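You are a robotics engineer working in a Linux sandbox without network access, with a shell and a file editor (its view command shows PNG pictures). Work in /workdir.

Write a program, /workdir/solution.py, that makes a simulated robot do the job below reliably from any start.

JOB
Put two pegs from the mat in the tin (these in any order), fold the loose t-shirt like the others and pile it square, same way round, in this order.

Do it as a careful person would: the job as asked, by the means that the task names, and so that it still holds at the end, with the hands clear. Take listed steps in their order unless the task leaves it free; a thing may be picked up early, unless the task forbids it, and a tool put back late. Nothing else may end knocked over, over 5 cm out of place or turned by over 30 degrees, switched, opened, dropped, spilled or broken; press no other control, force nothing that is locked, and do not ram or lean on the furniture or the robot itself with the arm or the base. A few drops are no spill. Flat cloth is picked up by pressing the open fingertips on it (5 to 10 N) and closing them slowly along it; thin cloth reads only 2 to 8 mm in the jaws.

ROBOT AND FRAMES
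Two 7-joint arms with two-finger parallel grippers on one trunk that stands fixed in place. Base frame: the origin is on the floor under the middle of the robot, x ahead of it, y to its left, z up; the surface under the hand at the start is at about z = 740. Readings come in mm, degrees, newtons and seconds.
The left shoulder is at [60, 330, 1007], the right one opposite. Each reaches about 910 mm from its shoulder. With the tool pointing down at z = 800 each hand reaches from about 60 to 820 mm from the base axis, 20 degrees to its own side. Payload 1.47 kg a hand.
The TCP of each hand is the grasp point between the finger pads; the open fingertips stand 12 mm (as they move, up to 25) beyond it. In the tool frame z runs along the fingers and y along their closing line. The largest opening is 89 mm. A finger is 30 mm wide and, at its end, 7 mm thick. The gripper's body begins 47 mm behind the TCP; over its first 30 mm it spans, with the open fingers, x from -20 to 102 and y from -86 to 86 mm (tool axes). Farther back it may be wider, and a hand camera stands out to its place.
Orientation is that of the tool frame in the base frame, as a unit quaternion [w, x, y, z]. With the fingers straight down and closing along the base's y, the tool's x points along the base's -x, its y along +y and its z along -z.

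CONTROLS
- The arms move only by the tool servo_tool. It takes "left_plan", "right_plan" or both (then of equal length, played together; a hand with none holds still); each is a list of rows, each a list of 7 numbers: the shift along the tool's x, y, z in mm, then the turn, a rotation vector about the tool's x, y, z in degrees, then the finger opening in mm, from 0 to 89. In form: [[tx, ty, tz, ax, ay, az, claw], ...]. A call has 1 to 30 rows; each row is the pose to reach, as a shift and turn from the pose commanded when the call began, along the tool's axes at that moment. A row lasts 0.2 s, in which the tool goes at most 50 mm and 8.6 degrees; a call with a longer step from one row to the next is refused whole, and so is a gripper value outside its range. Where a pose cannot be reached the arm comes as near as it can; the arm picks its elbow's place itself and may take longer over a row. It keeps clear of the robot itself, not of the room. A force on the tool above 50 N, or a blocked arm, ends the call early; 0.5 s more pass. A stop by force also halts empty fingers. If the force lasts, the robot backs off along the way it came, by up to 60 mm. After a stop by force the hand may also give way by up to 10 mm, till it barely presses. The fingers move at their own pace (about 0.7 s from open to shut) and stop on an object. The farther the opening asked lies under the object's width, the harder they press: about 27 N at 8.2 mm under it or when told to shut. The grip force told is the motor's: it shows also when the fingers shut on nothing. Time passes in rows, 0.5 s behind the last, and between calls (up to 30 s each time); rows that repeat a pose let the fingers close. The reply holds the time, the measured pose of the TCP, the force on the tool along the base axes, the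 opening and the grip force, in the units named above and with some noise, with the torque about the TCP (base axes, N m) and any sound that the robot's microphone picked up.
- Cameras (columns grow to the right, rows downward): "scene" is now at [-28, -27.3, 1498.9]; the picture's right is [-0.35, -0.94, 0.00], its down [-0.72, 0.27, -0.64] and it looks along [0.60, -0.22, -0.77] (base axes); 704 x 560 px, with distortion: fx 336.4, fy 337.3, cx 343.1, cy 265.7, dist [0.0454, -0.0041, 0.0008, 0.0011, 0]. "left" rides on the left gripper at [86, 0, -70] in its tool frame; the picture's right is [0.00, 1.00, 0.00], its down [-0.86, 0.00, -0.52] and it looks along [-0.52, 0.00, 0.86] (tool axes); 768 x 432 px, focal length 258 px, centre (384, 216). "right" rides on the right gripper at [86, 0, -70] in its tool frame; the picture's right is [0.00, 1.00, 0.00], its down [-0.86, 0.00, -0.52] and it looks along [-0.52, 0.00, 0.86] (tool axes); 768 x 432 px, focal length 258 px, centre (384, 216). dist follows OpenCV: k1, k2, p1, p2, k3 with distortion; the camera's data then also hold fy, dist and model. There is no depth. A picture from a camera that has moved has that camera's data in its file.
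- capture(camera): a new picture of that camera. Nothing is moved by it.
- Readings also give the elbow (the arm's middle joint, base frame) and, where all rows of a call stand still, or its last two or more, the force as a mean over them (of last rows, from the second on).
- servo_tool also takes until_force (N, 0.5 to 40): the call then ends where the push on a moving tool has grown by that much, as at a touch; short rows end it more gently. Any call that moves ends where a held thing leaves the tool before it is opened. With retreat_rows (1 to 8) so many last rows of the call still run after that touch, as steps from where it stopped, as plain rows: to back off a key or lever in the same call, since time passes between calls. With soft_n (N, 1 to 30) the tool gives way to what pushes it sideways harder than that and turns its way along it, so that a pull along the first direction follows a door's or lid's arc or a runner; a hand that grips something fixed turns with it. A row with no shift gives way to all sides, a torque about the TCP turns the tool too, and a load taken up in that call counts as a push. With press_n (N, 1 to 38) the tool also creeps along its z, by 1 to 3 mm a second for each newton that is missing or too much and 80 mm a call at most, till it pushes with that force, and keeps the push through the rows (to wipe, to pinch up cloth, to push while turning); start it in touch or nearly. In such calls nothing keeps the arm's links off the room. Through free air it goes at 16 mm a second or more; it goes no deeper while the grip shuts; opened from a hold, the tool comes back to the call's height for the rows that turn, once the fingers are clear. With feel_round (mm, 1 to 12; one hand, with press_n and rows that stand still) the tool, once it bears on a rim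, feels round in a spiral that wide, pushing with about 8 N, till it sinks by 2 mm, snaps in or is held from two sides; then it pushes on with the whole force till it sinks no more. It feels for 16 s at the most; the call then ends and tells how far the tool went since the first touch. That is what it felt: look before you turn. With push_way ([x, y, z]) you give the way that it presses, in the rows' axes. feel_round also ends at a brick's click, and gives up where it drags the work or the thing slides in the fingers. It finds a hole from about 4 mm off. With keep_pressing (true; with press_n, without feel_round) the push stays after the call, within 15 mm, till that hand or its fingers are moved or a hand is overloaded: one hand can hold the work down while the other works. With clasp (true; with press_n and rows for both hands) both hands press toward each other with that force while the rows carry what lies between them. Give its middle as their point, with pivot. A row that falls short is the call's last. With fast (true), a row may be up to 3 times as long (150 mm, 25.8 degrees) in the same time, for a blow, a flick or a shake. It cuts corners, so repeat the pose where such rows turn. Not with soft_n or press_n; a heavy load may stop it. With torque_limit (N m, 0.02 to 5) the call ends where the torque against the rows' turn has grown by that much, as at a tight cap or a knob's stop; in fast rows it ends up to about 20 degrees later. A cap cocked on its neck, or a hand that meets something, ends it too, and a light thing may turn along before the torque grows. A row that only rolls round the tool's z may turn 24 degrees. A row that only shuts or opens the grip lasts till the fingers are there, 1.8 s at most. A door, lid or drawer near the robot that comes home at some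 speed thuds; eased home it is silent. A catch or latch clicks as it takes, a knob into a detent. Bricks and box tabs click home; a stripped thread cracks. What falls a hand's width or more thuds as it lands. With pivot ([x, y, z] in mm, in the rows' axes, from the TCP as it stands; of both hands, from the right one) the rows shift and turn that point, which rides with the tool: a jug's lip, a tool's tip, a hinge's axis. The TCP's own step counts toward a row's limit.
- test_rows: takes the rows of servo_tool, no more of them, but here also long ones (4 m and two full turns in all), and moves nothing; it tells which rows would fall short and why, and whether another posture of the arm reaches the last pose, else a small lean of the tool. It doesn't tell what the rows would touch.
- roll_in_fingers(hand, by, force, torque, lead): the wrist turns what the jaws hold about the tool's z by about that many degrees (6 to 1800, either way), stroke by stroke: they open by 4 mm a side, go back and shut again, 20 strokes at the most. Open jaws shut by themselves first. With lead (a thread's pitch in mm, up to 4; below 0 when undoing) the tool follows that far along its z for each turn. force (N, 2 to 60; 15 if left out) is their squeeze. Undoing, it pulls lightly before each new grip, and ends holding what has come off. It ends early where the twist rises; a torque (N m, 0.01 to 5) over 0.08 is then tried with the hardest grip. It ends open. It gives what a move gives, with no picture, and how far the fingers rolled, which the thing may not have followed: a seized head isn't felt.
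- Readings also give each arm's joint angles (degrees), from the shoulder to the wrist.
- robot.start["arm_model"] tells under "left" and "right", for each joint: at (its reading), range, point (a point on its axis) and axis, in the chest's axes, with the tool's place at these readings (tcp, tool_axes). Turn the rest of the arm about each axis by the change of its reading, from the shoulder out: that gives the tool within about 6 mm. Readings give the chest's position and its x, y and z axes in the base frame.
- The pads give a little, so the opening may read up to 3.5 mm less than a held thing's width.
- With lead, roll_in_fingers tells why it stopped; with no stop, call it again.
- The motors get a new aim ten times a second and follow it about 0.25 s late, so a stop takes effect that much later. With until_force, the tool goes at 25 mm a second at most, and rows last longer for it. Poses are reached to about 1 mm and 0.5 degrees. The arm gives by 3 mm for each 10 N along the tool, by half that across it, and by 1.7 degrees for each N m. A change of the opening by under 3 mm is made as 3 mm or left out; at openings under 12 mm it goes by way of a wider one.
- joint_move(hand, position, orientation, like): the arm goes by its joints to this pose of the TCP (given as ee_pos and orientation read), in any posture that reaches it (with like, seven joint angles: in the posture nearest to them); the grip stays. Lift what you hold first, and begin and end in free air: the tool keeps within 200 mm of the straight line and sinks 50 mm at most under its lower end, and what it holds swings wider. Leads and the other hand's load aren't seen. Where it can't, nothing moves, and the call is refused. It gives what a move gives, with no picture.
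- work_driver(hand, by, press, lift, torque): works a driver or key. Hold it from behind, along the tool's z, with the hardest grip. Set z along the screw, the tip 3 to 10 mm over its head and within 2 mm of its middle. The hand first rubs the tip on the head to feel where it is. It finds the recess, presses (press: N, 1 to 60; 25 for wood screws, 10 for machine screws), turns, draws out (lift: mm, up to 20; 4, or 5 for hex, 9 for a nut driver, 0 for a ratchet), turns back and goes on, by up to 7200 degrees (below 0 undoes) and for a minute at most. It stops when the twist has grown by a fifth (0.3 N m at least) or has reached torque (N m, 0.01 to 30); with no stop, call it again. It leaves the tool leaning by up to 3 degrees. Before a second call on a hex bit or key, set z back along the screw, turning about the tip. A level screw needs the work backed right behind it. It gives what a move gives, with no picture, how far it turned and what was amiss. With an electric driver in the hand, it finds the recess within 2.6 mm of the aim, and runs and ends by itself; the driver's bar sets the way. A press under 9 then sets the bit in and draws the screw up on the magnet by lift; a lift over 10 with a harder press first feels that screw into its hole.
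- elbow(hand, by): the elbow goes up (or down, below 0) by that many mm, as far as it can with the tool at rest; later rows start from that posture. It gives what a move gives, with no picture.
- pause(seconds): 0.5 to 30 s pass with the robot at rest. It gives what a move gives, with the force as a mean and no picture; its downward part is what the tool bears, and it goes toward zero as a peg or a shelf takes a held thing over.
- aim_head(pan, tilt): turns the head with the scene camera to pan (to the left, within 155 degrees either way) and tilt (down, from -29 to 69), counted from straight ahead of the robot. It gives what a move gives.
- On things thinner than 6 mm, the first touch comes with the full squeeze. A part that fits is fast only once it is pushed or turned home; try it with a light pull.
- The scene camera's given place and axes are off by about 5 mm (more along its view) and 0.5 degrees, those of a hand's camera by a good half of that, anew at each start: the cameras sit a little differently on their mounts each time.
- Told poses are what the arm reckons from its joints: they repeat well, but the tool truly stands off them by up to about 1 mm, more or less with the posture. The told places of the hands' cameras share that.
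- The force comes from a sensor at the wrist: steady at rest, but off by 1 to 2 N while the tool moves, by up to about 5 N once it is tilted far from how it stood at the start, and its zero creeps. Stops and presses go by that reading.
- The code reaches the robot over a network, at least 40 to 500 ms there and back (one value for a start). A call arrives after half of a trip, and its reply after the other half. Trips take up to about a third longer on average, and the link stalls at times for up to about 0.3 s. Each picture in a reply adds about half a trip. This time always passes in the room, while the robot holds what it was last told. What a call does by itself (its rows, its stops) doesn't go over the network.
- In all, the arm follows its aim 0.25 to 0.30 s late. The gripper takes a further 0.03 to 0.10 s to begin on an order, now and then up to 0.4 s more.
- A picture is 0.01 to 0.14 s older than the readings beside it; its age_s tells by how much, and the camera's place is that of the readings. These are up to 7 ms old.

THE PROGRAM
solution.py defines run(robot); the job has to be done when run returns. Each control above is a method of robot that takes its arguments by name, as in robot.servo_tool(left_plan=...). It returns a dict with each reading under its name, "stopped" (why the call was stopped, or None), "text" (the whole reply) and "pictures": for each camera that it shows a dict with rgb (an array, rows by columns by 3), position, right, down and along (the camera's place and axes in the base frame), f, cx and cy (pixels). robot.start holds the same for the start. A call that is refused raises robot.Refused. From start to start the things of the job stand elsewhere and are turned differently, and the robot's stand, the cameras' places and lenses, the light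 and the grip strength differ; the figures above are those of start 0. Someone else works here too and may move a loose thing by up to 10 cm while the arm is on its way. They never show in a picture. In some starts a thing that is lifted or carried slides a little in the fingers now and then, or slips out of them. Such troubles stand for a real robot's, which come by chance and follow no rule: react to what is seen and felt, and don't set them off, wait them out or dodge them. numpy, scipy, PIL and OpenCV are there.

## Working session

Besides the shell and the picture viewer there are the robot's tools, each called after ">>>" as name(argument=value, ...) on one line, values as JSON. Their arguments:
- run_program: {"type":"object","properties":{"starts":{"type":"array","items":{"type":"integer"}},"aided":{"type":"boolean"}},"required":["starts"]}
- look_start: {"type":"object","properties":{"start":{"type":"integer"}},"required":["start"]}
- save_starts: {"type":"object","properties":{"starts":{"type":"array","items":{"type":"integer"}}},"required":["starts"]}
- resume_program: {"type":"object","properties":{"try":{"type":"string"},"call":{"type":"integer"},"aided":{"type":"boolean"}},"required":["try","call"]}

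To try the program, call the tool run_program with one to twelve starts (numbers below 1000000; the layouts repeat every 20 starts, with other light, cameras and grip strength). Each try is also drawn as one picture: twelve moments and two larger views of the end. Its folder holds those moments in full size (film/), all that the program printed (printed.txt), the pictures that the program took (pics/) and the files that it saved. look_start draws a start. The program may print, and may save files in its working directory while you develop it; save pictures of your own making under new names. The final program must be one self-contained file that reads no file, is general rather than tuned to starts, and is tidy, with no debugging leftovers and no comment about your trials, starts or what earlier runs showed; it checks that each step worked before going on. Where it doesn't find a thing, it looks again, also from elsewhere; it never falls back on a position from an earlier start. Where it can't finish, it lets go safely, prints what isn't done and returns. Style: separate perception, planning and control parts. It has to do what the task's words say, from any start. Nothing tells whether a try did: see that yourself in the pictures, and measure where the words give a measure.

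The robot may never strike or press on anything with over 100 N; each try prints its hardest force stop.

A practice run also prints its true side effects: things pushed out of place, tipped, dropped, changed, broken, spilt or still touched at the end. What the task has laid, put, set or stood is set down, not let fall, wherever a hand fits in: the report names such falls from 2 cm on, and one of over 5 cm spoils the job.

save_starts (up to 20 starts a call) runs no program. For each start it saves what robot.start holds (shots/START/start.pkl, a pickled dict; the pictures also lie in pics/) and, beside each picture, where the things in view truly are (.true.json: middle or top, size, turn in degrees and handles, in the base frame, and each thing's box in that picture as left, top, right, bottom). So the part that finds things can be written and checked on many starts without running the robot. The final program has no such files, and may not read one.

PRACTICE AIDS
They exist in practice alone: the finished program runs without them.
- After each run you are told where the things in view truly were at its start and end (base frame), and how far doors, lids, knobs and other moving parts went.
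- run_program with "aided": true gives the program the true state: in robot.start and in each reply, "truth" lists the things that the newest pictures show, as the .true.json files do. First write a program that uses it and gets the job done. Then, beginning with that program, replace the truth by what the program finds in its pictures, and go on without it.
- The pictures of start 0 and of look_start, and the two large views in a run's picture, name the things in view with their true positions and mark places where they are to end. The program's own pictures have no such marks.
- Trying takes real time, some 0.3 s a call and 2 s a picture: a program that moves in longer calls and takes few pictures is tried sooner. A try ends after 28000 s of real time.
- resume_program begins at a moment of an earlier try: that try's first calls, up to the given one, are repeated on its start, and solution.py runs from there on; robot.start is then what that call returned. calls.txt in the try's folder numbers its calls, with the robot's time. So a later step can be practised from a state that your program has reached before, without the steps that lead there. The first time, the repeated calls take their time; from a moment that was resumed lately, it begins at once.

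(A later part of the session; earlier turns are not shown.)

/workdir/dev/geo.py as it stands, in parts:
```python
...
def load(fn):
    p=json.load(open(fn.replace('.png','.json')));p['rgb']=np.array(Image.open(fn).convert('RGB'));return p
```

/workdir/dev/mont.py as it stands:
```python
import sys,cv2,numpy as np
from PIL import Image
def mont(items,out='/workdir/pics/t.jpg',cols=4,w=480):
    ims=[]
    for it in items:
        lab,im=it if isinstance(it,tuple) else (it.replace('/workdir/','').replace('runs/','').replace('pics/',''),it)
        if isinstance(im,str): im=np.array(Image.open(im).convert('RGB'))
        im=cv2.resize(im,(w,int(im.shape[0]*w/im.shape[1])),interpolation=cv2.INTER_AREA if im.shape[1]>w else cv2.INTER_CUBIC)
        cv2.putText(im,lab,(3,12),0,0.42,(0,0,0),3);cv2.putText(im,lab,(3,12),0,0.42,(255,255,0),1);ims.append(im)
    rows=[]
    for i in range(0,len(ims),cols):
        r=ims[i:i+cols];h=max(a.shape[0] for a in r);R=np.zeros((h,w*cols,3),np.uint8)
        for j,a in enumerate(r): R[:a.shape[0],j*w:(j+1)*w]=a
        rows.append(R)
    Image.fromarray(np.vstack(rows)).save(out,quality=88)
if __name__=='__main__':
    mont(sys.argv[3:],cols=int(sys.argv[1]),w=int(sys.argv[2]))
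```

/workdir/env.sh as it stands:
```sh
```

```bash
cd /workdir && cat parts/5_*.py; cat solution.py; cat dev/spy.py dev/strip.py tmp/z.py
```

```text
# ----------------------------------------------------------------------- job

LOOK_DOWN = (31.0, 0.0)
OVERVIEW = dict(tcp=(380.0, -400.0, 1200.0), yaw=0.0, lean=LOOK_DOWN, claw=89.0)
PARKED = dict(tcp=(400.0, 90.0, 1000.0), yaw=-45.0, lean=(0.0, 0.0), claw=89.0)
HEM_LAY, DRIFT = "edge", 28.0


def from_above(xy, height):
    """The goal at which a hand's camera looks straight down on a place from that height."""
    return dict(tcp=at(np.asarray(xy) - (38.0, 0.0), TABLE_Z + height - 104.0), yaw=0.0, lean=LOOK_DOWN, claw=89.0)


def abreast(x, line, z, span, rows=1):
    """The leg that brings the fingertips of both hands to either side of the line y."""
    return {**{hand: dict(tips=np.array([x, line + SIDE[hand] * span / 2, z])) for hand in HANDS}, "rows": rows}


class Job:
    def __init__(self, robot):
        self.arms = Arms(robot)
        self.tin = None
        self.pile = None

    def get_ready(self):
        self.arms.swing_to("left", PARKED["tcp"], PARKED["yaw"], PARKED["lean"])
        self.arms.swing_to("right", OVERVIEW["tcp"], OVERVIEW["yaw"], OVERVIEW["lean"])

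    def look_from(self, hand, goal, **others):
        goals = {hand: goal, **others}
        low = {h: self.arms.shifted(h, (0, 0, 880 - self.arms.position(h)[2])) for h in goals if self.arms.position(h)[2] < 840}
        self.arms.move(*([low] if low else []), goals, {"rows": 2}, fast=True)
        return self.arms.picture(hand)

    # ---- pegs

    def sort_pegs(self, picture):
        """The pegs in the tin and those outside it."""
        inside, outside = [], []
        for peg in find_pegs(picture) if self.tin else []:
            (inside if np.abs(self.tin.frame.local(peg.frame.origin)).max() < 55 else outside).append(peg)
        return inside, outside

    def put_pegs(self):
        stations = [((470, -30), 400), ((600, -150), 420), ((450, 100), 420), ((450, -200), 420)]
        station = 0
        for _ in range(14):
            try:
                picture = self.look_from("left", from_above(*stations[station % len(stations)]))
                self.tin = find_tin(picture) or self.tin
                inside, outside = self.sort_pegs(picture)
                if len(inside) >= 2:
                    return True
                if not outside:
                    station += 1
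                    continue
                self.take_peg(min(outside, key=lambda peg: peg.frame.origin[0]))
                self.lay_peg([self.tin.frame.local(peg.frame.origin) for peg in inside])
            except Mishap as mishap:
                print("Trying a peg again:", mishap)
                self.arms.move({"left": self.arms.shifted("left", (0, 0, 0), claw=40)},
                               {"left": self.arms.shifted("left", (0, 0, 60))})
        return False

    def take_peg(self, peg):
        arms = self.arms
        for _ in range(5):
            yaw = jaw_yaw("left", peg.frame.origin, peg.frame.angle + 90)
            arms.move({"left": dict(tcp=at(peg.frame.origin, TABLE_Z + 105), yaw=yaw, claw=89)}, {"rows": 2}, fast=True)
            _, outside = self.sort_pegs(arms.picture("left"))
            if not outside:
                raise Mishap("the peg is not where it was")
            aim = peg.frame
            peg = min(outside, key=lambda seen: length(seen.frame.origin - aim.origin))
            if length(peg.frame.origin - aim.origin) < 15 and abs(wrap(peg.frame.angle - aim.angle, 180)) < 15:
                break
        yaw = jaw_yaw("left", peg.frame.origin, peg.frame.angle + 90, arms.yaw("left"))
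        arms.move({"left": dict(tips=at(peg.frame.origin, TABLE_Z + 60), yaw=yaw, claw=38), "rows": 3},
                  {"left": dict(tips=at(peg.frame.origin, TABLE_Z + 30)), "rows": 2})
        arms.move({"left": dict(tips=at(peg.frame.origin, TABLE_Z - 3)), "rows": 7}, until_force=4)
        if arms.fingertips("left")[2] > TABLE_Z + 15:
            raise Mishap("a finger came down on something")
        arms.move({"left": arms.shifted("left", (0, 0, 4))}, {"left": dict(claw=0)})
        if not 11 < arms.gap("left") < 26:
            raise Mishap("the peg is not in the fingers")

    def lay_peg(self, taken):
        """Carries the peg low over the rim and sets it down beside those at the places `taken`."""
        arms = self.arms
        height = TABLE_Z + TIN_RIM + 12
        arms.move({"left": dict(tips=at(arms.position("left"), height)), "rows": 2})
        for _ in range(4):
            tin = self.tin.frame
            lengthwise = jaw_yaw("left", tin.origin, tin.angle, arms.yaw("left"))
            spots = [(0.0, 19.0), (0.0, -19.0)]
            spot = tin.world(max(spots, key=lambda s: min((length(np.subtract(s, t)) for t in taken), default=0)))
            arms.move({"left": dict(tips=at(spot, height), yaw=lengthwise), "rows": 4}, {"rows": 1})
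            self.tin = find_tin(arms.picture("left")) or self.tin
            if length(self.tin.frame.origin - tin.origin) < 12:
                break
        arms.move({"left": dict(tips=at(spot, TABLE_Z + 4)), "rows": 11}, until_force=3)
        arms.move({"left": arms.shifted("left", (0, 0, 1), claw=32), "rows": 2}, {"rows": 1},
                  {"left": arms.shifted("left", (0, 0, 75))})

    # ---- looking at the cloth

    def find_pile(self):
        """Measures the pile from two sides, which also gives its height."""
        guess = TABLE_Z + 45
        for goal in (OVERVIEW, from_above((500, -650), 520), from_above((500, -150), 520)):
            first = self.look_from("right", goal, left=PARKED)
            self.tin = self.tin or find_tin(first)
            seen = find_folded(first, guess)
            if seen is None:
                continue
            second = self.look_from("right", from_above(seen[0].frame.origin - (40, 0), 420))
            close = find_folded(second, guess)
            if close is not None:
                top = crossing([np.asarray(p["position"]) for p in (first, second)], [seen[1], close[1]])[2]
                self.pile = Pile(*close[0], float(np.clip(top, TABLE_Z + 15, TABLE_Z + 120)))
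                return True
        return False

    def look_at_shirt(self, z=TABLE_Z + 4):
        for goal in (OVERVIEW, from_above((550, -650), 560), from_above((550, -150), 560)):
            view = View(self.look_from("right", goal, left=PARKED), z)
            found = cloth_blobs(view, self.pile)
            if found:
                return view, found[0]
        raise Mishap("the shirt is not in sight")

    # ---- spreading

    def spread(self):
        """Gets the shirt to lie flat and face down with its collar toward the robot."""
        by_hem = False
        for _ in range(10):
            try:
                view, mask = self.look_at_shirt()
                hem = find_part(mask, HEM)
                square = hem.error < 3.3 and hem.frame.v[0] > 0.8
                if square and hem.frame.local(GRID[mask])[:, 1].min() < 50 and find_motif(view, mask) is None:
                    return fit_pattern(mask, BODY, [hem.frame]).frame, mask
                by_hem = square and not by_hem and pinch_posture("left", hem_grips(hem.frame)["left"]) is not None
                if by_hem:
                    self.lay_by_hem(hem_grips(hem.frame))
                    continue
                grips = sleeve_grips(view, mask) or {"right": self.first_grip(mask)}
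                self.arms.pinch(grips, anchored=False)
                if "left" not in grips:
                    self.take_lowest_corner()
                self.lay_stretched()
            except Mishap as mishap:
                print("Spreading the shirt again:", mishap)
                by_hem = False
                self.put_cloth_down()
        return None

    def first_grip(self, mask):
        return tip_grip(sharp_tips(mask)[0], 14, 30)

    def take_lowest_corner(self):
        """Lets the shirt hang from the right hand, lays its lowest corner on the table and takes that with the left."""
        arms = self.arms
        arms.move({"right": dict(tips=arms.fingertips("right") + (0, 0, 140))},
                  {"right": dict(tcp=(420, -250, 1312), yaw=jaw_yaw("right", (420, -250), 0, arms.yaw("right")))})
        arms.move({"right": dict(tcp=(440, -250, 1280)), "rows": 2},
                  {"right": dict(tcp=(470, -540, 1005)), "left": dict(tcp=(430, -160, 960), yaw=-60, lean=25 * way(-60), claw=89)})
        found = [blob & (GRID[..., 1] > -470) for blob in cloth_blobs(View(arms.picture("left"), TABLE_Z + 4), self.pile)]
        if not found or not found[0].any():
            raise Mishap("the hanging end did not come to lie on the table")
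        arms.pinch({"left": tip_grip(farthest_tip(found[0], arms.position("right")[:2]), 17, 34)}, anchored=False)

    def lay_stretched(self):
        """Lifts the shirt with both hands, draws it taut between them and lays it toward the robot."""
        arms = self.arms
        span = min(arms.span(), 420.0)
        line = lay_line(self.tin, self.pile, 260)
        arms.move({hand: dict(tips=at(arms.fingertips(hand), max(arms.fingertips(hand)[2], 920))) for hand in HANDS},
                  abreast(480, line, 1130, span))
        arms.move(abreast(480, line, 1130, 580, 16), until_force=2)
        span = arms.span() - 15
        line = lay_line(self.tin, self.pile, span / 2)
        arms.move(abreast(480, line, 1130, span), abreast(660, line, 1110, span, 6), abreast(630, line, 1000, span, 3),
                  abreast(395, line, 790, span), abreast(330, line, 758, span, 2))
        arms.let_go(HANDS)

    def lay_by_hem(self, grips):
        """Lifts the shirt by both ends of its hem and lays it away from the robot."""
        arms = self.arms
        arms.pinch(grips)
        span = arms.span() + 4
        line = lay_line(self.tin, self.pile, 225)
        far = left_reach(line + span / 2, TABLE_Z + 28, 45)
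        rise = {hand: dict(tips=arms.fingertips(hand) + (-50, 0, 110)) for hand in HANDS}

        def to(x, z, rows=1):
            return abreast(x, line, z, span, rows)

        if HEM_LAY == "peel":
            arms.move(rise, to(400, 1020), to(270, 1085), to(235, 1085), {"rows": 2})
            arms.move(to(300, 1030, 2), to(far - 150, 850, 9), to(far, TABLE_Z + 28, 7))
        elif HEM_LAY == "edge":
            arms.move(rise, to(400, 1150), to(300, 1235), to(235, 1235), {"rows": 2})
            arms.move(to(235, 1090), to(300, 1030, 2), to(far - 150, 850, 9), to(far, TABLE_Z + 28, 7))
        else:
            arms.move(rise, to(400, 1150), to(300, 1235), {"rows": 3})
            arms.move(to(320, 1190, 2), to(far - 90, 830, 14), to(far, TABLE_Z + 28, 5))
        arms.let_go(HANDS)

    def put_cloth_down(self):
        """Lowers whatever cloth is still held onto the free middle of the table and opens the hands."""
        arms = self.arms
        keeper = next((hand for hand in reversed(HANDS) if arms.holds(hand)), None)
        for hand in HANDS:
            if hand != keeper:
                arms.move({hand: dict(claw=40)}, {hand: dict(tcp=at(arms.position(hand), max(arms.position(hand)[2], 860)))})
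                arms.move({hand: PARKED if hand == "left" else from_above((500, -620), 460)}, fast=True)
        if keeper:
            arms.move({keeper: dict(tips=at(arms.fingertips(keeper), 1000))}, {keeper: dict(tips=np.array([450, -340, 1260]))},
                      {keeper: dict(tips=np.array([490, -330, TABLE_Z + 80]))})
            arms.let_go([keeper])

    # ---- folding

    def fold_side(self, frame, mask, side):
        """Turns a side in by its sleeve; drawing the sleeve a little toward the collar brings the hem along."""
        arms = self.arms
        arms.pinch({"right": flap_grip(mask, frame, side)})
        u, v = frame.local(arms.fingertips("right")[:2])
        reach = side * u - FOLD_HALF

        def over(share, z, lean):
            place = at(frame.world((u - side * 2 * reach * share, v - DRIFT * min(1.2 * share, 1))), TABLE_Z + z)
            return {"right": dict(tips=place, wish=side * frame.u * lean), "rows": 2}

        arms.move(over(0.17, 10 + 0.35 * reach, 0), over(0.5, 12 + 0.55 * reach, 10),
                  over(0.85, 18 + 0.3 * reach, 25), over(1.0, 20, 35))
        arms.let_go(["right"], 22)

    def fold_sides(self, frame, mask):
        for side in (1, -1):
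            self.fold_side(frame, mask, side)
            _, mask = self.look_at_shirt(TABLE_Z + 8)
        return frame, mask

    def fold_in_half(self, frame, mask):
        """Takes both shoulders, tows the hem into the left hand's reach and lays the collar over onto it."""
        arms = self.arms
        u, v = frame.local(GRID[mask]).T
        hem = np.percentile(v[np.abs(u) < 80], 99.7)
        grips = {hand: corner_grip(mask & (GRID[..., 0] > TABLE_NEAR), SIDE[hand] * frame.u - frame.v, 15, 26.0) for hand in HANDS}
        grips = {hand: grip._replace(lean=-20 * SIDE[hand] * across(grip.inward)) for hand, grip in grips.items()}
        arms.pinch(grips, prefer={hand: SIDE[hand] * 45 for hand in HANDS})
        held = {hand: frame.local(arms.fingertips(hand)[:2]) for hand in HANDS}
        travel = hem + 12 - 2 * np.mean([place[1] for place in held.values()])
        end = frame.world(held["left"] + (0, travel))
        tow = max(end[0] - left_reach(end[1], TABLE_Z + 30, 40), 0.0)

        def to(shift, z, rows=1):
            return {**{hand: dict(tips=at(frame.world(held[hand] + (SIDE[hand] * 4, shift - tow)), TABLE_Z + z), wish=(0, -20 * SIDE[hand]))
                       for hand in HANDS}, "rows": rows}

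        arms.move(to(tow * 0.8, 20), to(0, 22, 3))
        arms.move(*(to(travel * (1 - math.cos(turn)) / 2, 27 + 90 * math.sin(turn)) for turn in np.linspace(0, math.pi, 16)[1:]))
        arms.let_go(HANDS, 22)
        _, mask = self.look_at_shirt(TABLE_Z + 15)
        return frame, mask

    def carry(self, frame):
        """Takes the pack by its fold and lays it on the pile, which turns it face up."""
        arms = self.arms
        opening, margin, hang_lean, end_lean = CARRY
        _, mask = self.look_at_shirt(TABLE_Z + 12)
        pack = bounding_box(GRID[mask], frame.angle)
        grip = edge_grip(mask, pack.frame.world((0, pack.depth / 2)), -pack.frame.v, opening, margin)
        arms.pinch({"right": grip}, surface=TABLE_Z + 12, prefer={"right": -90.0})
        held = pack.frame.local(arms.fingertips("right")[:2])
        rest = held[1] + pack.depth / 2
        top, pile = self.pile.top, self.pile.frame
        yaw = arms.yaw("right") + wrap(pile.angle - pack.frame.angle)

        def over(place, v, z, rows, lean, **goal):
            tips = at(place.world((held[0], v)), z)
            return {"right": dict(tips=tips, lean=forward_lean(tips, place.v, lean), **goal), "rows": rows}

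        far = self.pile.depth / 2
        arms.move(over(pack.frame, held[1] - 0.3 * rest, TABLE_Z + 0.6 * rest, 5, 0))
        arms.move(over(pack.frame, held[1] - 0.6 * rest, top + rest + 45, 5, 0))
        arms.move(over(pile, far + 15, top + rest + 35, 14, hang_lean, yaw=yaw), {"rows": 2})
        arms.move(over(pile, far - 15, top + rest - 20, 2, hang_lean), over(pile, far - 0.6 * rest, top + 0.45 * rest, 5, end_lean))
        arms.move(over(pile, far - rest, top + 16, 5, end_lean))
        arms.let_go(["right"], 40)
        self.look_from("right", from_above(pile.origin - (40, 0), 420))

    def run(self):
        self.get_ready()
        if not self.put_pegs():
            print("Not done: the pegs are not both in the tin.")
        self.find_pile()
        flat = self.spread()
        if flat:
            self.carry(self.fold_in_half(*self.fold_sides(*flat)))


def run(robot):
    Job(robot).run()
import sys
def exp(spy,core):
    import numpy as np
    from core import at,Frame,TABLE_Z,way,wrap
    job=core.Job(spy);arms=job.arms;job.get_ready();job.find_pile()
    def look(near):
        b=core.find_board(job.look_from("right",core.from_above(near.origin-(30,0),540)),near)
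        spy.log('BOARD',spy.show(b),[(t['name'][:5],t['centre'],t['yaw']) for t in spy.all if 'fold' in t['name'] or 'board' in t['name']]);return b
    b=look(job.pile.frame)
    def drag(b,to,N,end):
        f=b.frame;v=end*(b.depth/2-4)
        yaw=f.angle+(0 if end>0 else 180)
        if end<0: yaw=f.angle
        arms.move({'right':dict(tips=at(f.world((0,v)),TABLE_Z+90),yaw=yaw,lean=(0,0) if end>0 else 12*f.v,claw=89)},{'rows':1},fast=True)
        l=(0,0) if end>0 else 12*f.v
        arms.move({'right':dict(tips=at(f.world((0,v)),TABLE_Z+16),lean=l)},{'rows':1})
        dn=[float(x) for x in arms.matrix('right').T@[0,0,-1.]]
        arms.move({'rows':5,'right':{}},press_n=N,push_way=dn);z=arms.fingertips('right')[2]
        arms.move({'right':dict(tips=at(to.world((0,v)),z),yaw=yaw+wrap(to.angle-f.angle),lean=(0,0) if end>0 else 12*to.v),'rows':8},{'rows':1},press_n=N,push_way=dn)
        arms.move({'right':arms.shifted('right',(0,0,80))})
        spy.log('WANT',spy.show(to));return look(to)
    def push(b,side,dist,turn):
        f=b.frame;u=side*(b.width/2+15);yaw=f.angle+90*side
        arms.move({'right':dict(tips=at(f.world((u+side*15,0)),TABLE_Z+90),yaw=yaw,claw=89)},{'rows':1},fast=True)
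        arms.move({'right':dict(tips=at(f.world((u+side*15,0)),TABLE_Z+12),lean=(0,0))})
        arms.move({'right':dict(tips=at(f.world((u+side*15,0)),TABLE_Z-6),lean=(0,0)),'rows':4},until_force=3);z=arms.fingertips('right')[2]+2.5
        to=Frame(f.origin-side*dist*way(f.angle+90+turn/2),f.angle+turn)
        arms.move({'right':dict(tips=at(f.world((u+side*15,0)),z),lean=(0,0))},{'right':dict(tips=at(f.world((u,0)),z),lean=(0,0))},{'right':dict(tips=at(to.world((u,0)),z),yaw=yaw+turn,lean=(0,0)),'rows':8},{'rows':1})
        arms.move({'right':arms.shifted('right',at(side*15*to.u,0))},{'right':arms.shifted('right',at(side*15*to.u,80))})
        spy.log('WANT',spy.show(to));return look(to)
    home=b.frame
    if spy.id==12:
        for a in((-1,110,0),(1,110,0),(-1,110,-12),(1,110,12)): b=push(b,*a)
    else:
        end=1 if spy.id==13 else -1
        for N in(12,22,35):
            b=drag(b,Frame(b.frame.origin+(20,90),b.frame.angle+12),N,end);b=drag(b,home,N,end)
def run(robot):
    sys.path.insert(0,'/workdir/dev')
    import spy
    spy.main(robot,exp,limit=900)
"""dev wrapper: logs calls, saves pictures with truth"""
import os,sys,time,json,traceback,builtins
import numpy as np
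from PIL import Image
class Spy:
    def __init__(s,robot,core,scene=True,limit=4000):
        s.r=robot;s.start=robot.start;s.Refused=robot.Refused;s.core=core;s.t0=time.time();s.f=open('log.txt','a',buffering=1)
        s.n=0;s.calls=0;s.last=robot.start;s.truth=None;s.things={};s.scene=scene;s.limit=limit;s.see(robot.start)
        d=os.getcwd();s.id=int(d.split('start')[-1].split('_')[0]) if 'start' in d else 0
        core.print=lambda *a:s.log('PRINT',*a)
    def see(s,r):
        for t in r.get('truth') or []:
            if t['name']=='green t-shirt': s.truth=t
        s.all=r.get('truth')
    def log(s,*a): print(f'[{time.time()-s.t0:.0f}|{s.last["time"]}|c{s.calls}]',*a,file=s.f)
    def where(s):
        st=[f for f in traceback.extract_stack() if f.filename.endswith('core.py')]
        names=[f.name for f in st if f.name not in('move','picture','run','look_from')]
        return '.'.join(names[-2:])
    def brief(s,r,hands):
        o=[]
        for h in hands:
            o.append(f"{h[0]} {np.round(r[h+'_ee_pos']).astype(int).tolist()} gap {r[h+'_finger_gap']} F {r[h+'_ft_force']} q {[round(q) for q in r[h+'_joint angles']]};".replace(', ',','))
        return o+[(r['stopped'] or '')[:90]]+[l[:170] for l in r['text'].split('\n') if 'reach' in l or 'sound' in l or 'heard' in l]
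    def servo_tool(s,**k):
        if time.time()-s.t0>s.limit: raise TimeoutError
        r=s.last=s.r.servo_tool(**k);s.calls+=1;s.see(r);hs=[h for h in('left','right') if h+'_plan' in k]
        s.log(s.where(),len(k[hs[0]+'_plan']),*[a for a in k if 'plan' not in a and a!='push_way'],*s.brief(r,hs))
        if s.scene and 'peg' not in s.where() and 'press_n' not in k and any(k[h+'_plan'][-1][6]==0 for h in hs): s.capture(camera='scene')
        return r
    def joint_move(s,**k):
        r=s.last=s.r.joint_move(**k);s.calls+=1;s.log('joint',*s.brief(r,[k['hand']]));return r
    def capture(s,camera):
        r=s.r.capture(camera=camera);s.calls+=1;s.see(r);s.n+=1;p=r['pictures'][camera];tag=s.where().split('.')
        tag=tag[-1] if tag[-1] not in('look_at_shirt','let_go','pinch') else tag[0]
        name=f'{camera[0]}{s.n:03d}_{tag}'
        Image.fromarray(p['rgb']).save(name+'.png',compress_level=1)
        json.dump({**{k:(v.tolist() if hasattr(v,'tolist') else v) for k,v in p.items() if k!='rgb'},'truth':s.truth,'all':s.all,'call':s.calls},open(name+'.json','w'))
        t=s.truth
        if camera!='scene': s.log('  pic',name,*([np.array(t['own_corners']+[t['neck']]).astype(int).tolist(),t['lies_open'],t['top_z']] if t else []))
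        return r
    def __getattr__(s,n): return getattr(s.r,n)
    def watch(s,*names):
        def show(v):
            if isinstance(v,s.core.Frame): return f'F({v.origin[0]:.0f},{v.origin[1]:.0f},{v.angle:.1f})'
            if isinstance(v,np.ndarray): return 'mask' if v.size>9 else str(v.round(1).tolist())
            if isinstance(v,dict): return '{'+','.join(f'{a}:{show(b)}' for a,b in v.items())+'}'
            if isinstance(v,(tuple,list)): return '('+','.join(show(a) for a in v)+')'
            return f'{v:.1f}' if isinstance(v,(float,np.floating)) else str(v)
        s.show=show
        for n in names:
            def wrap(f,n=n):
                def g(*a,**k):
                    v=f(*a,**k);s.log('  =',n,show(v));return v
                return g
            if hasattr(s.core,n): setattr(s.core,n,wrap(getattr(s.core,n)))
def main(robot,fn,**k):
    sys.path.insert(0,'/workdir/dev')
    import core
    spy=Spy(robot,core,**k)
    spy.watch('find_tin','find_pegs','find_folded','find_part','sleeve_grips','left_reach','is_face_up','next_flap','shoulder_grips','tow_for_reach','lay_line','find_motif','crossing','measure_pack','strip_of')
    try: fn(spy,core)
    except BaseException: spy.log(traceback.format_exc());print(traceback.format_exc()[-200:])
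    spy.log('END')
"""python3 dev/strip.py run starts(comma) pattern cols w : top views of right-hand pictures"""
import sys,glob,re
from core import *
from geo import load
from mont import mont
def crop(p,z=744,box=None):
    if box is None:
        box=(80,390,170,490)
        if p['position'][1]<-600: c=to_cells(p['position'][:2]).astype(int);box=(max(c[1]-150,0),c[1]+110,c[0]-130,c[0]+130);z=800
    t=View(p,z).rgb
    if p.get('truth'):
        for c,l in zip(p['truth']['own_corners']+[p['truth']['neck']],['h','H','s','S','N']):
            u,v=to_cells(c[:2]).astype(int);cv2.circle(t,(int(u),int(v)),2,(255,0,255),-1);cv2.putText(t,l,(int(u)+3,int(v)-3),0,0.45,(255,255,255),1)
    return t[box[0]:box[1],box[2]:box[3]]
if __name__=='__main__':
    run,starts,pat,cols,w=sys.argv[1:6];cols=int(cols);it=[];pad=len(sys.argv)>6
    for s in starts.split(','):
        fs=sorted((f for f in glob.glob(f'/workdir/runs/{run}_start{s}/[lrs][0-9]*.png') if re.search(pat,f.split('/')[-1])),key=lambda f:f.split('/')[-1][1:])
        row=[]
        for f in fs[:cols] if pad else fs:
            p=load(f);row.append((s+' '+f.split('/')[-1][:-4],crop(p) if 'dist' not in p else p['rgb'][40:385,130:620]))
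        if pad: row+=[('',np.zeros((10,390,3),np.uint8))]*(cols-len(row))
        it+=row
    mont(it,cols=cols,w=int(w))
import sys,glob
from core import *
from geo import load
from mont import mont
from strip import crop
it=[]
for a in sys.argv[3:]:
    run,s,n=a.split(':')
    f=glob.glob(f'/workdir/runs/{run}_start{s}/[lrs]{int(n):03d}_*.png')[0];p=load(f)
    it.append((a,crop(p) if 'dist' not in p else p['rgb'][20:420,130:620]))
mont(it,cols=int(sys.argv[1]),w=int(sys.argv[2]))
```

View /workdir/start0/pics/000_scene.png

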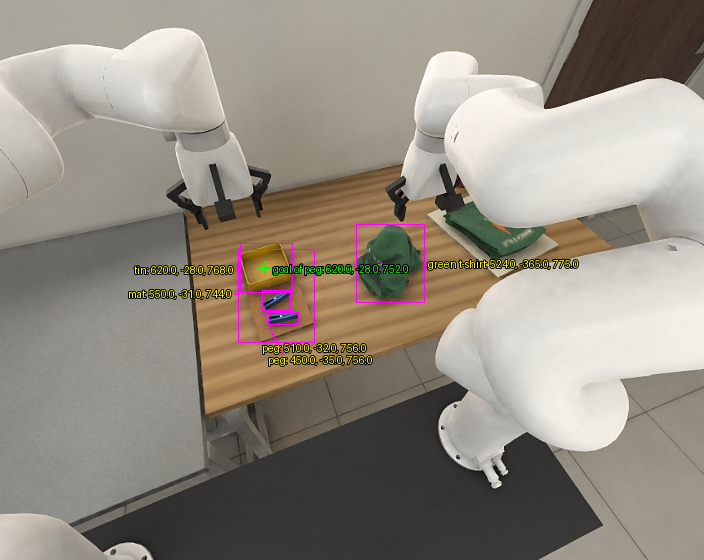

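```bash
cd /workdir && . ./env.sh && ls runs | tr '\n' ' ' && ls runs/009_start8 runs/010_start11 runs/011_start12 && python3 -c "
import json
for t in json.load(open('shots/8/pics/'+__import__('os').listdir('shots/8/pics')[0].split('_')[0]+'_scene.true.json')): print(t)
" ; python3 dev/strip.py 008 8,11,12,13,16,3 'r0.*(fold|carry)' 5 300 pad
```

```text
002_start1 003_start0 004_start0 004_start1 004_start10 004_start11 004_start12 004_start16 004_start17 004_start19 004_start2 004_start3 004_start4 004_start5 005_start0 005_start1 005_start10 005_start11 005_start2 005_start3 005_start4 005_start5 005_start6 005_start7 005_start8 005_start9 006_start1 006_start2 006_start4 006_start9 007_start0 007_start1 007_start10 007_start11 007_start2 007_start3 007_start4 007_start5 007_start6 007_start7 007_start8 007_start9 008_start10 008_start11 008_start12 008_start13 008_start14 008_start15 008_start16 008_start17 008_start18 008_start19 008_start8 008_start9 009_start8 010_start11 011_start12 011_start13 011_start16 runs/009_start8:
calls.txt
film
film.png
log.txt
pics
printed.txt
r001_find_pile.json
r001_find_pile.png
r002_find_pile.json
r002_find_pile.png
r003_spread.json
r003_spread.png
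r005_fold_sides.json
r005_fold_sides.png
r007_fold_sides.json
r007_fold_sides.png
r010_fold_in_half.json
r010_fold_in_half.png
r011_.json
r011_.png
s004_fold_side.json
s004_fold_side.png
s006_fold_side.json
s006_fold_side.png
s008_fold_in_half.json
s008_fold_in_half.png
s009_fold_in_half.json
s009_fold_in_half.png
solution.py

runs/010_start11:
calls.txt
film
film.png
log.txt
pics
printed.txt
r001_find_pile.json
r001_find_pile.png
r002_find_pile.json
r002_find_pile.png
r003_spread.json
r003_spread.png
r005_fold_sides.json
r005_fold_sides.png
r007_fold_sides.json
r007_fold_sides.png
r010_fold_in_half.json
r010_fold_in_half.png
r011_.json
r011_.png
s004_fold_side.json
s004_fold_side.png
s006_fold_side.json
s006_fold_side.png
s008_fold_in_half.json
s008_fold_in_half.png
s009_fold_in_half.json
s009_fold_in_half.png
solution.py

runs/011_start12:
calls.txt
film
film.png
log.txt
pics
printed.txt
r001_find_pile.json
r001_find_pile.png
r002_find_pile.json
r002_find_pile.png
r003_.json
r003_.png
solution.py
time_s
things
```

```bash
cd /workdir && . ./env.sh && python3 -c "
import json,glob
for t in json.load(open(glob.glob('shots/8/pics/*scene.true.json')[0]))['things']: print(t)
"; python3 tmp/z.py 4 450 009:8:3 009:8:5 009:8:7 009:8:10 010:11:3 010:11:5 010:11:7 010:11:10 009:8:2 010:11:2
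```

```text
{'name': 'peg', 'centre': [490.0, 29.0, 756.0], 'size': [74.0, 18.0, 16.0], 'yaw': -76.0, 'tilt': 0, 'foot_top_z': [748.0, 764.0], 'box': [254, 288, 282, 306]}
{'name': 'tin', 'top': [600.0, 28.0, 752.0], 'size': [110.0, 110.0], 'yaw': -90.0}
{'name': 'peg', 'centre': [430.0, 29.0, 756.0], 'size': [74.0, 18.0, 16.0], 'yaw': -101.0, 'tilt': 0, 'foot_top_z': [748.0, 764.0], 'box': [257, 310, 286, 320]}
{'name': 'green t-shirt', 'centre': [506.0, -385.0, 775.0], 'corners': [[408.0, -319.0, 750.0], [468.0, -470.0, 750.0], [615.0, -452.0, 744.0], [534.0, -285.0, 746.0]], 'top_z': 867.0, 'own_corners': [[587.0, -389.0, 742.0], [511.0, -408.0, 741.0], [490.0, -287.0, 741.0], [567.0, -458.0, 743.0]], 'lies_open': 0.17, 'neck': [415.0, -332.0, 741.0], 'box': [368, 229, 433, 290]}
{'name': 'mat', 'centre': [530.0, 28.0, 744.0], 'size': [140.0, 280.0, 8.0], 'yaw': -90.0, 'tilt': 0, 'foot_top_z': [740.0, 748.0], 'box': [238, 247, 301, 337]}
{'name': 'tin', 'centre': [600.0, 28.0, 768.0], 'size': [120.0, 120.0, 40.0], 'yaw': -90.0, 'tilt': 0, 'foot_top_z': [748.0, 788.0], 'box': [239, 241, 286, 287]}
```

View /workdir/pics/t.jpg

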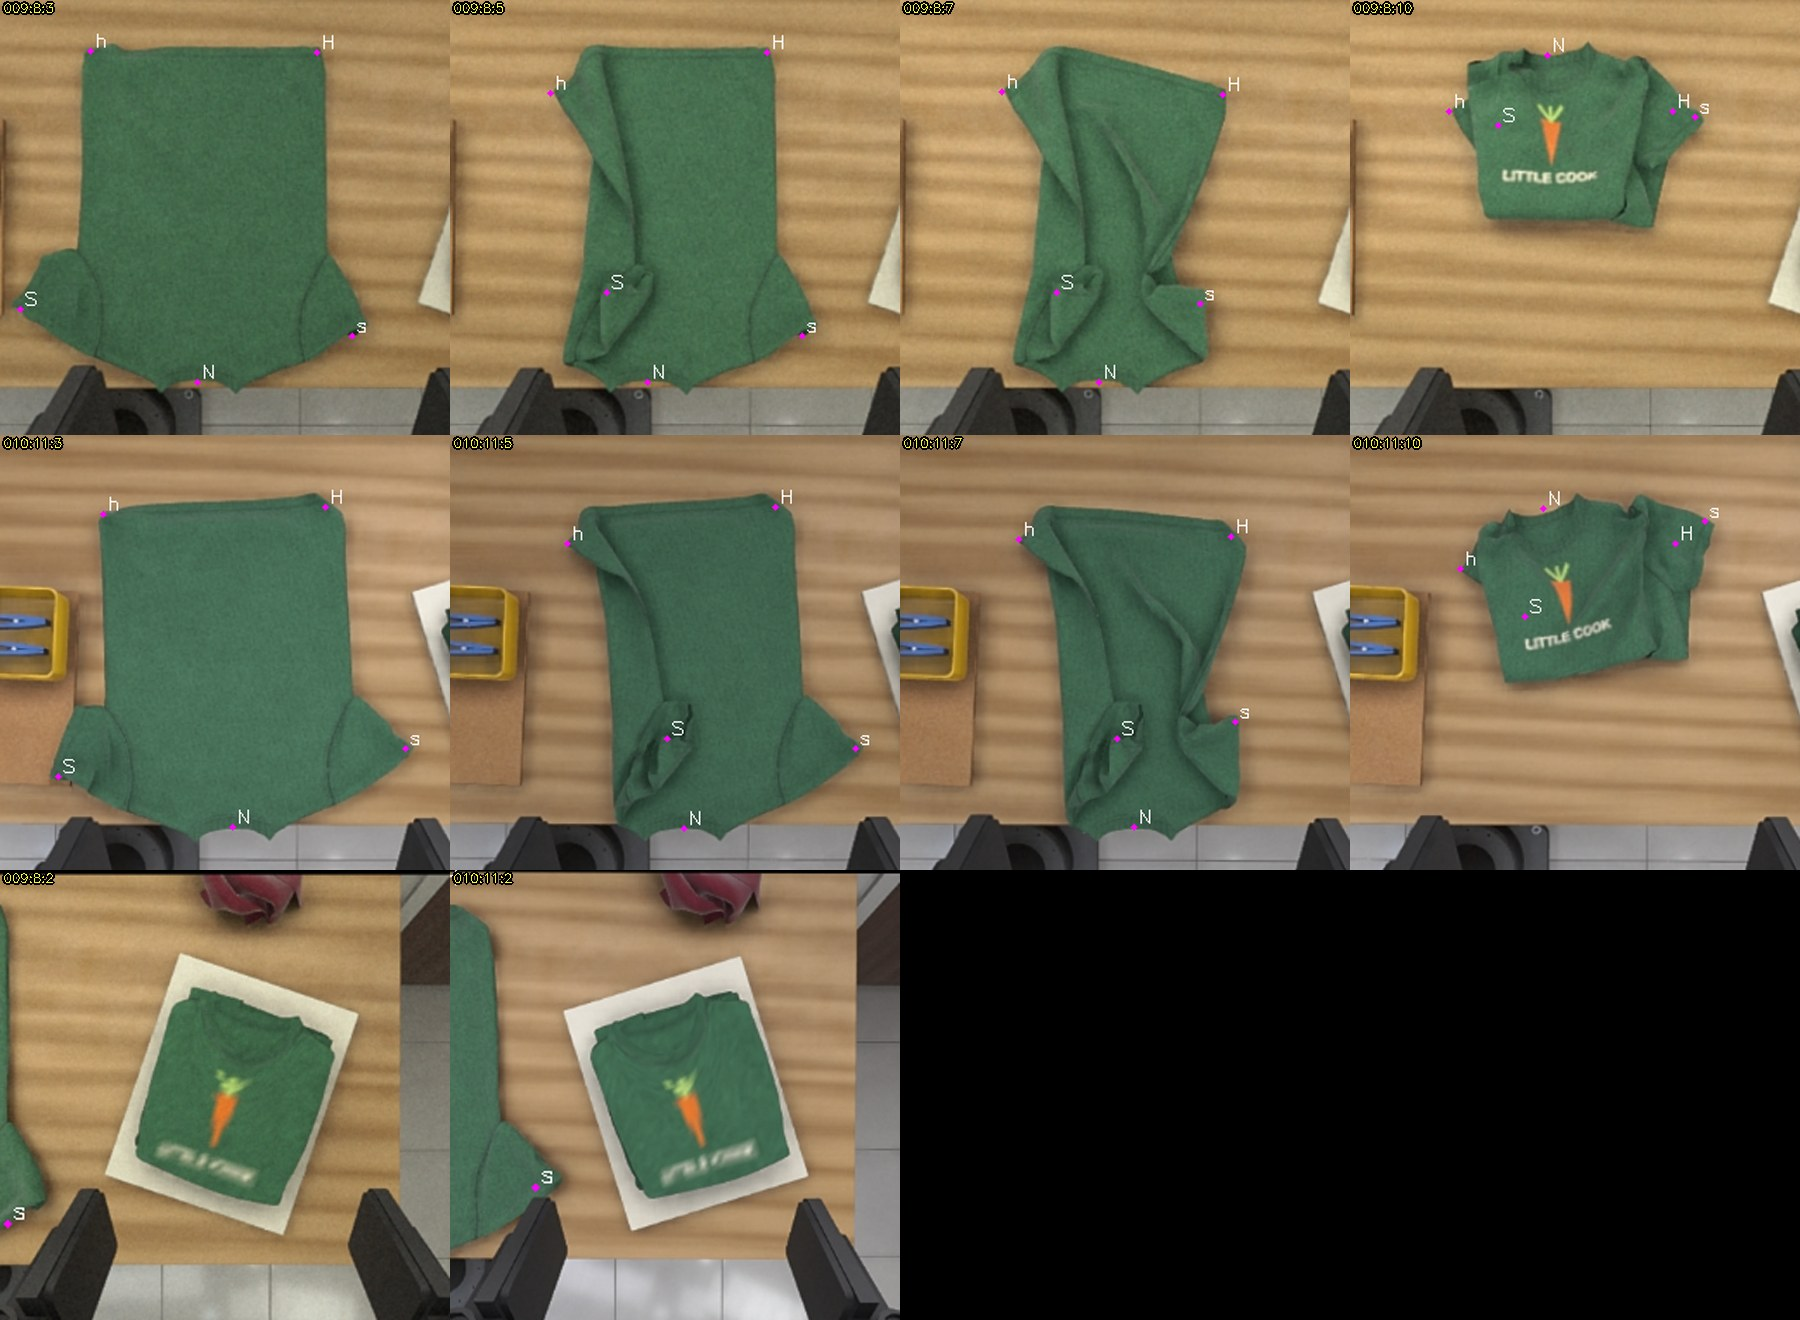

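```bash
cd /workdir && . ./env.sh && python3 dev/strip.py 008 8,10,11,12,13,14,15,16,17,18 'r0.*(fold_sides)' 6 300
```

```text
(no output)
```

View /workdir/pics/t.jpg

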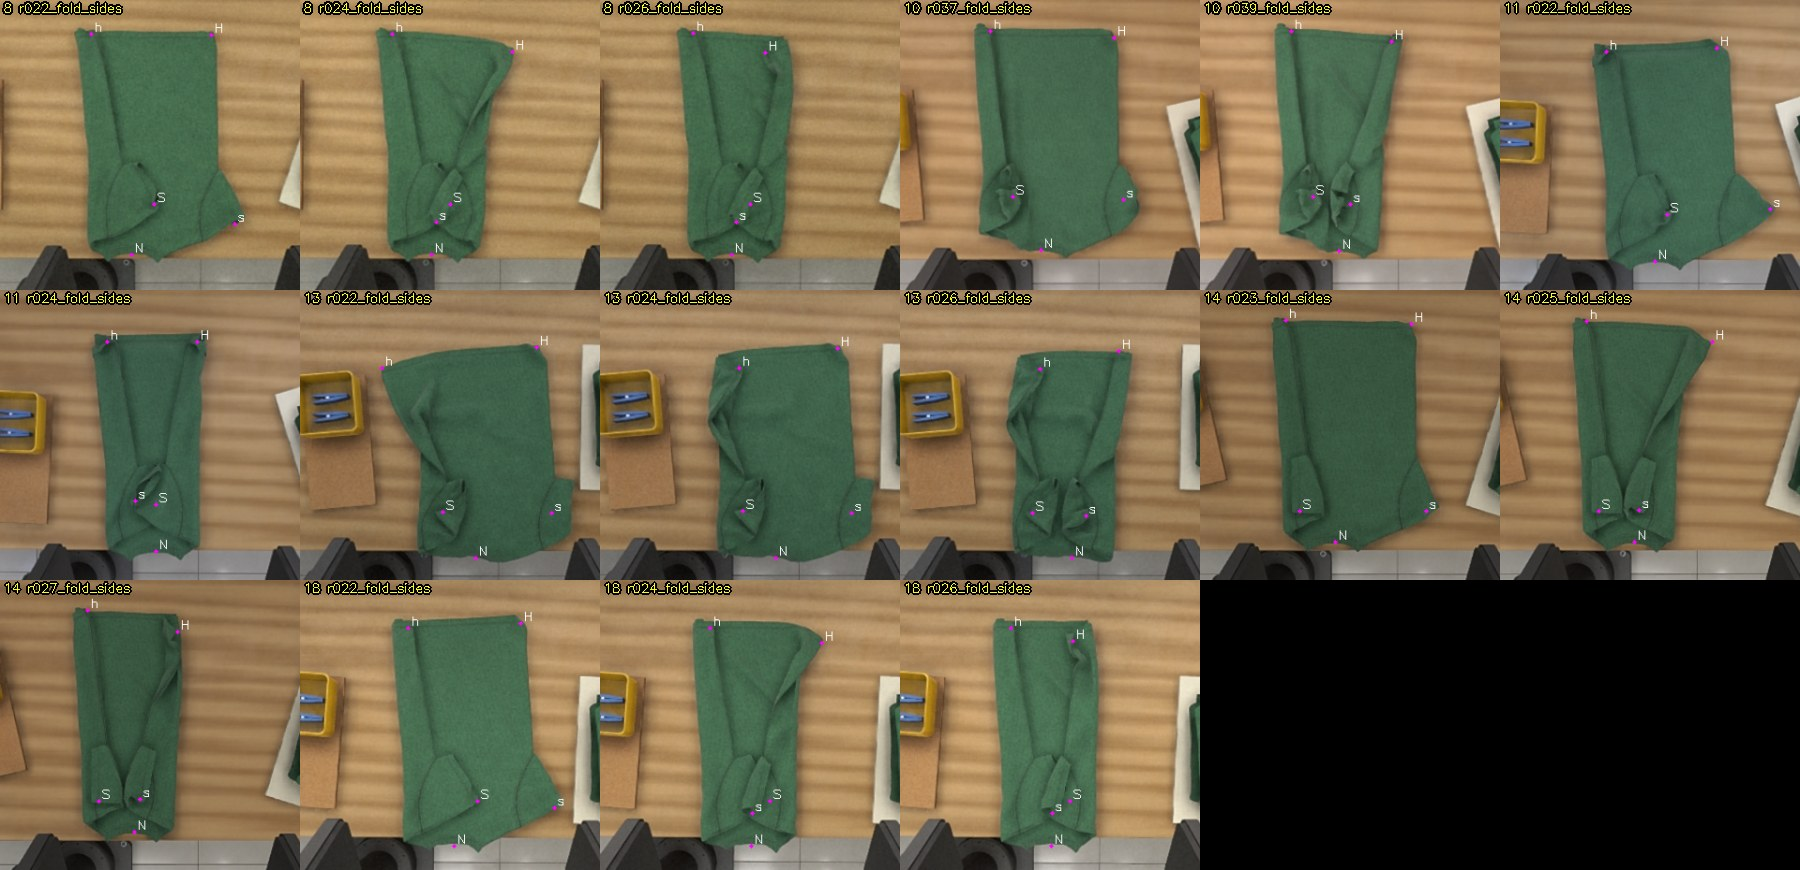

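```bash
cd /workdir && . ./env.sh && for s in 8 11 14 18; do ls runs/008_start$s | grep png | tail -14 | tr '\n' ' '; echo; done; python3 dev/strip.py 008 8,11,14,18 '(carry|fold_in_half)' 8 240 pad
```

```text
s014_lay_stretched.png s015_lay_stretched.png s016_lay_stretched.png s018_lay_by_hem.png s019_lay_by_hem.png s021_fold_in.png s023_fold_in.png s025_fold_in.png s027_fold_in_half.png s029_carry.png s030_carry.png s031_carry.png s032_carry.png s033_carry.png 
s012_take_lowest_corner.png s014_lay_stretched.png s015_lay_stretched.png s016_lay_stretched.png s018_lay_by_hem.png s019_lay_by_hem.png s021_fold_in.png s023_fold_in.png s025_fold_in_half.png s027_carry.png s028_carry.png s029_carry.png s030_carry.png s031_carry.png 
s015_lay_stretched.png s016_lay_stretched.png s017_lay_stretched.png s019_lay_by_hem.png s020_lay_by_hem.png s022_fold_in.png s024_fold_in.png s026_fold_in.png s028_fold_in_half.png s030_carry.png s031_carry.png s032_carry.png s033_carry.png s034_carry.png 
s014_lay_stretched.png s015_lay_stretched.png s016_lay_stretched.png s018_lay_by_hem.png s019_lay_by_hem.png s021_fold_in.png s023_fold_in.png s025_fold_in.png s027_fold_in_half.png s029_carry.png s030_carry.png s031_carry.png s032_carry.png s033_carry.png 
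```

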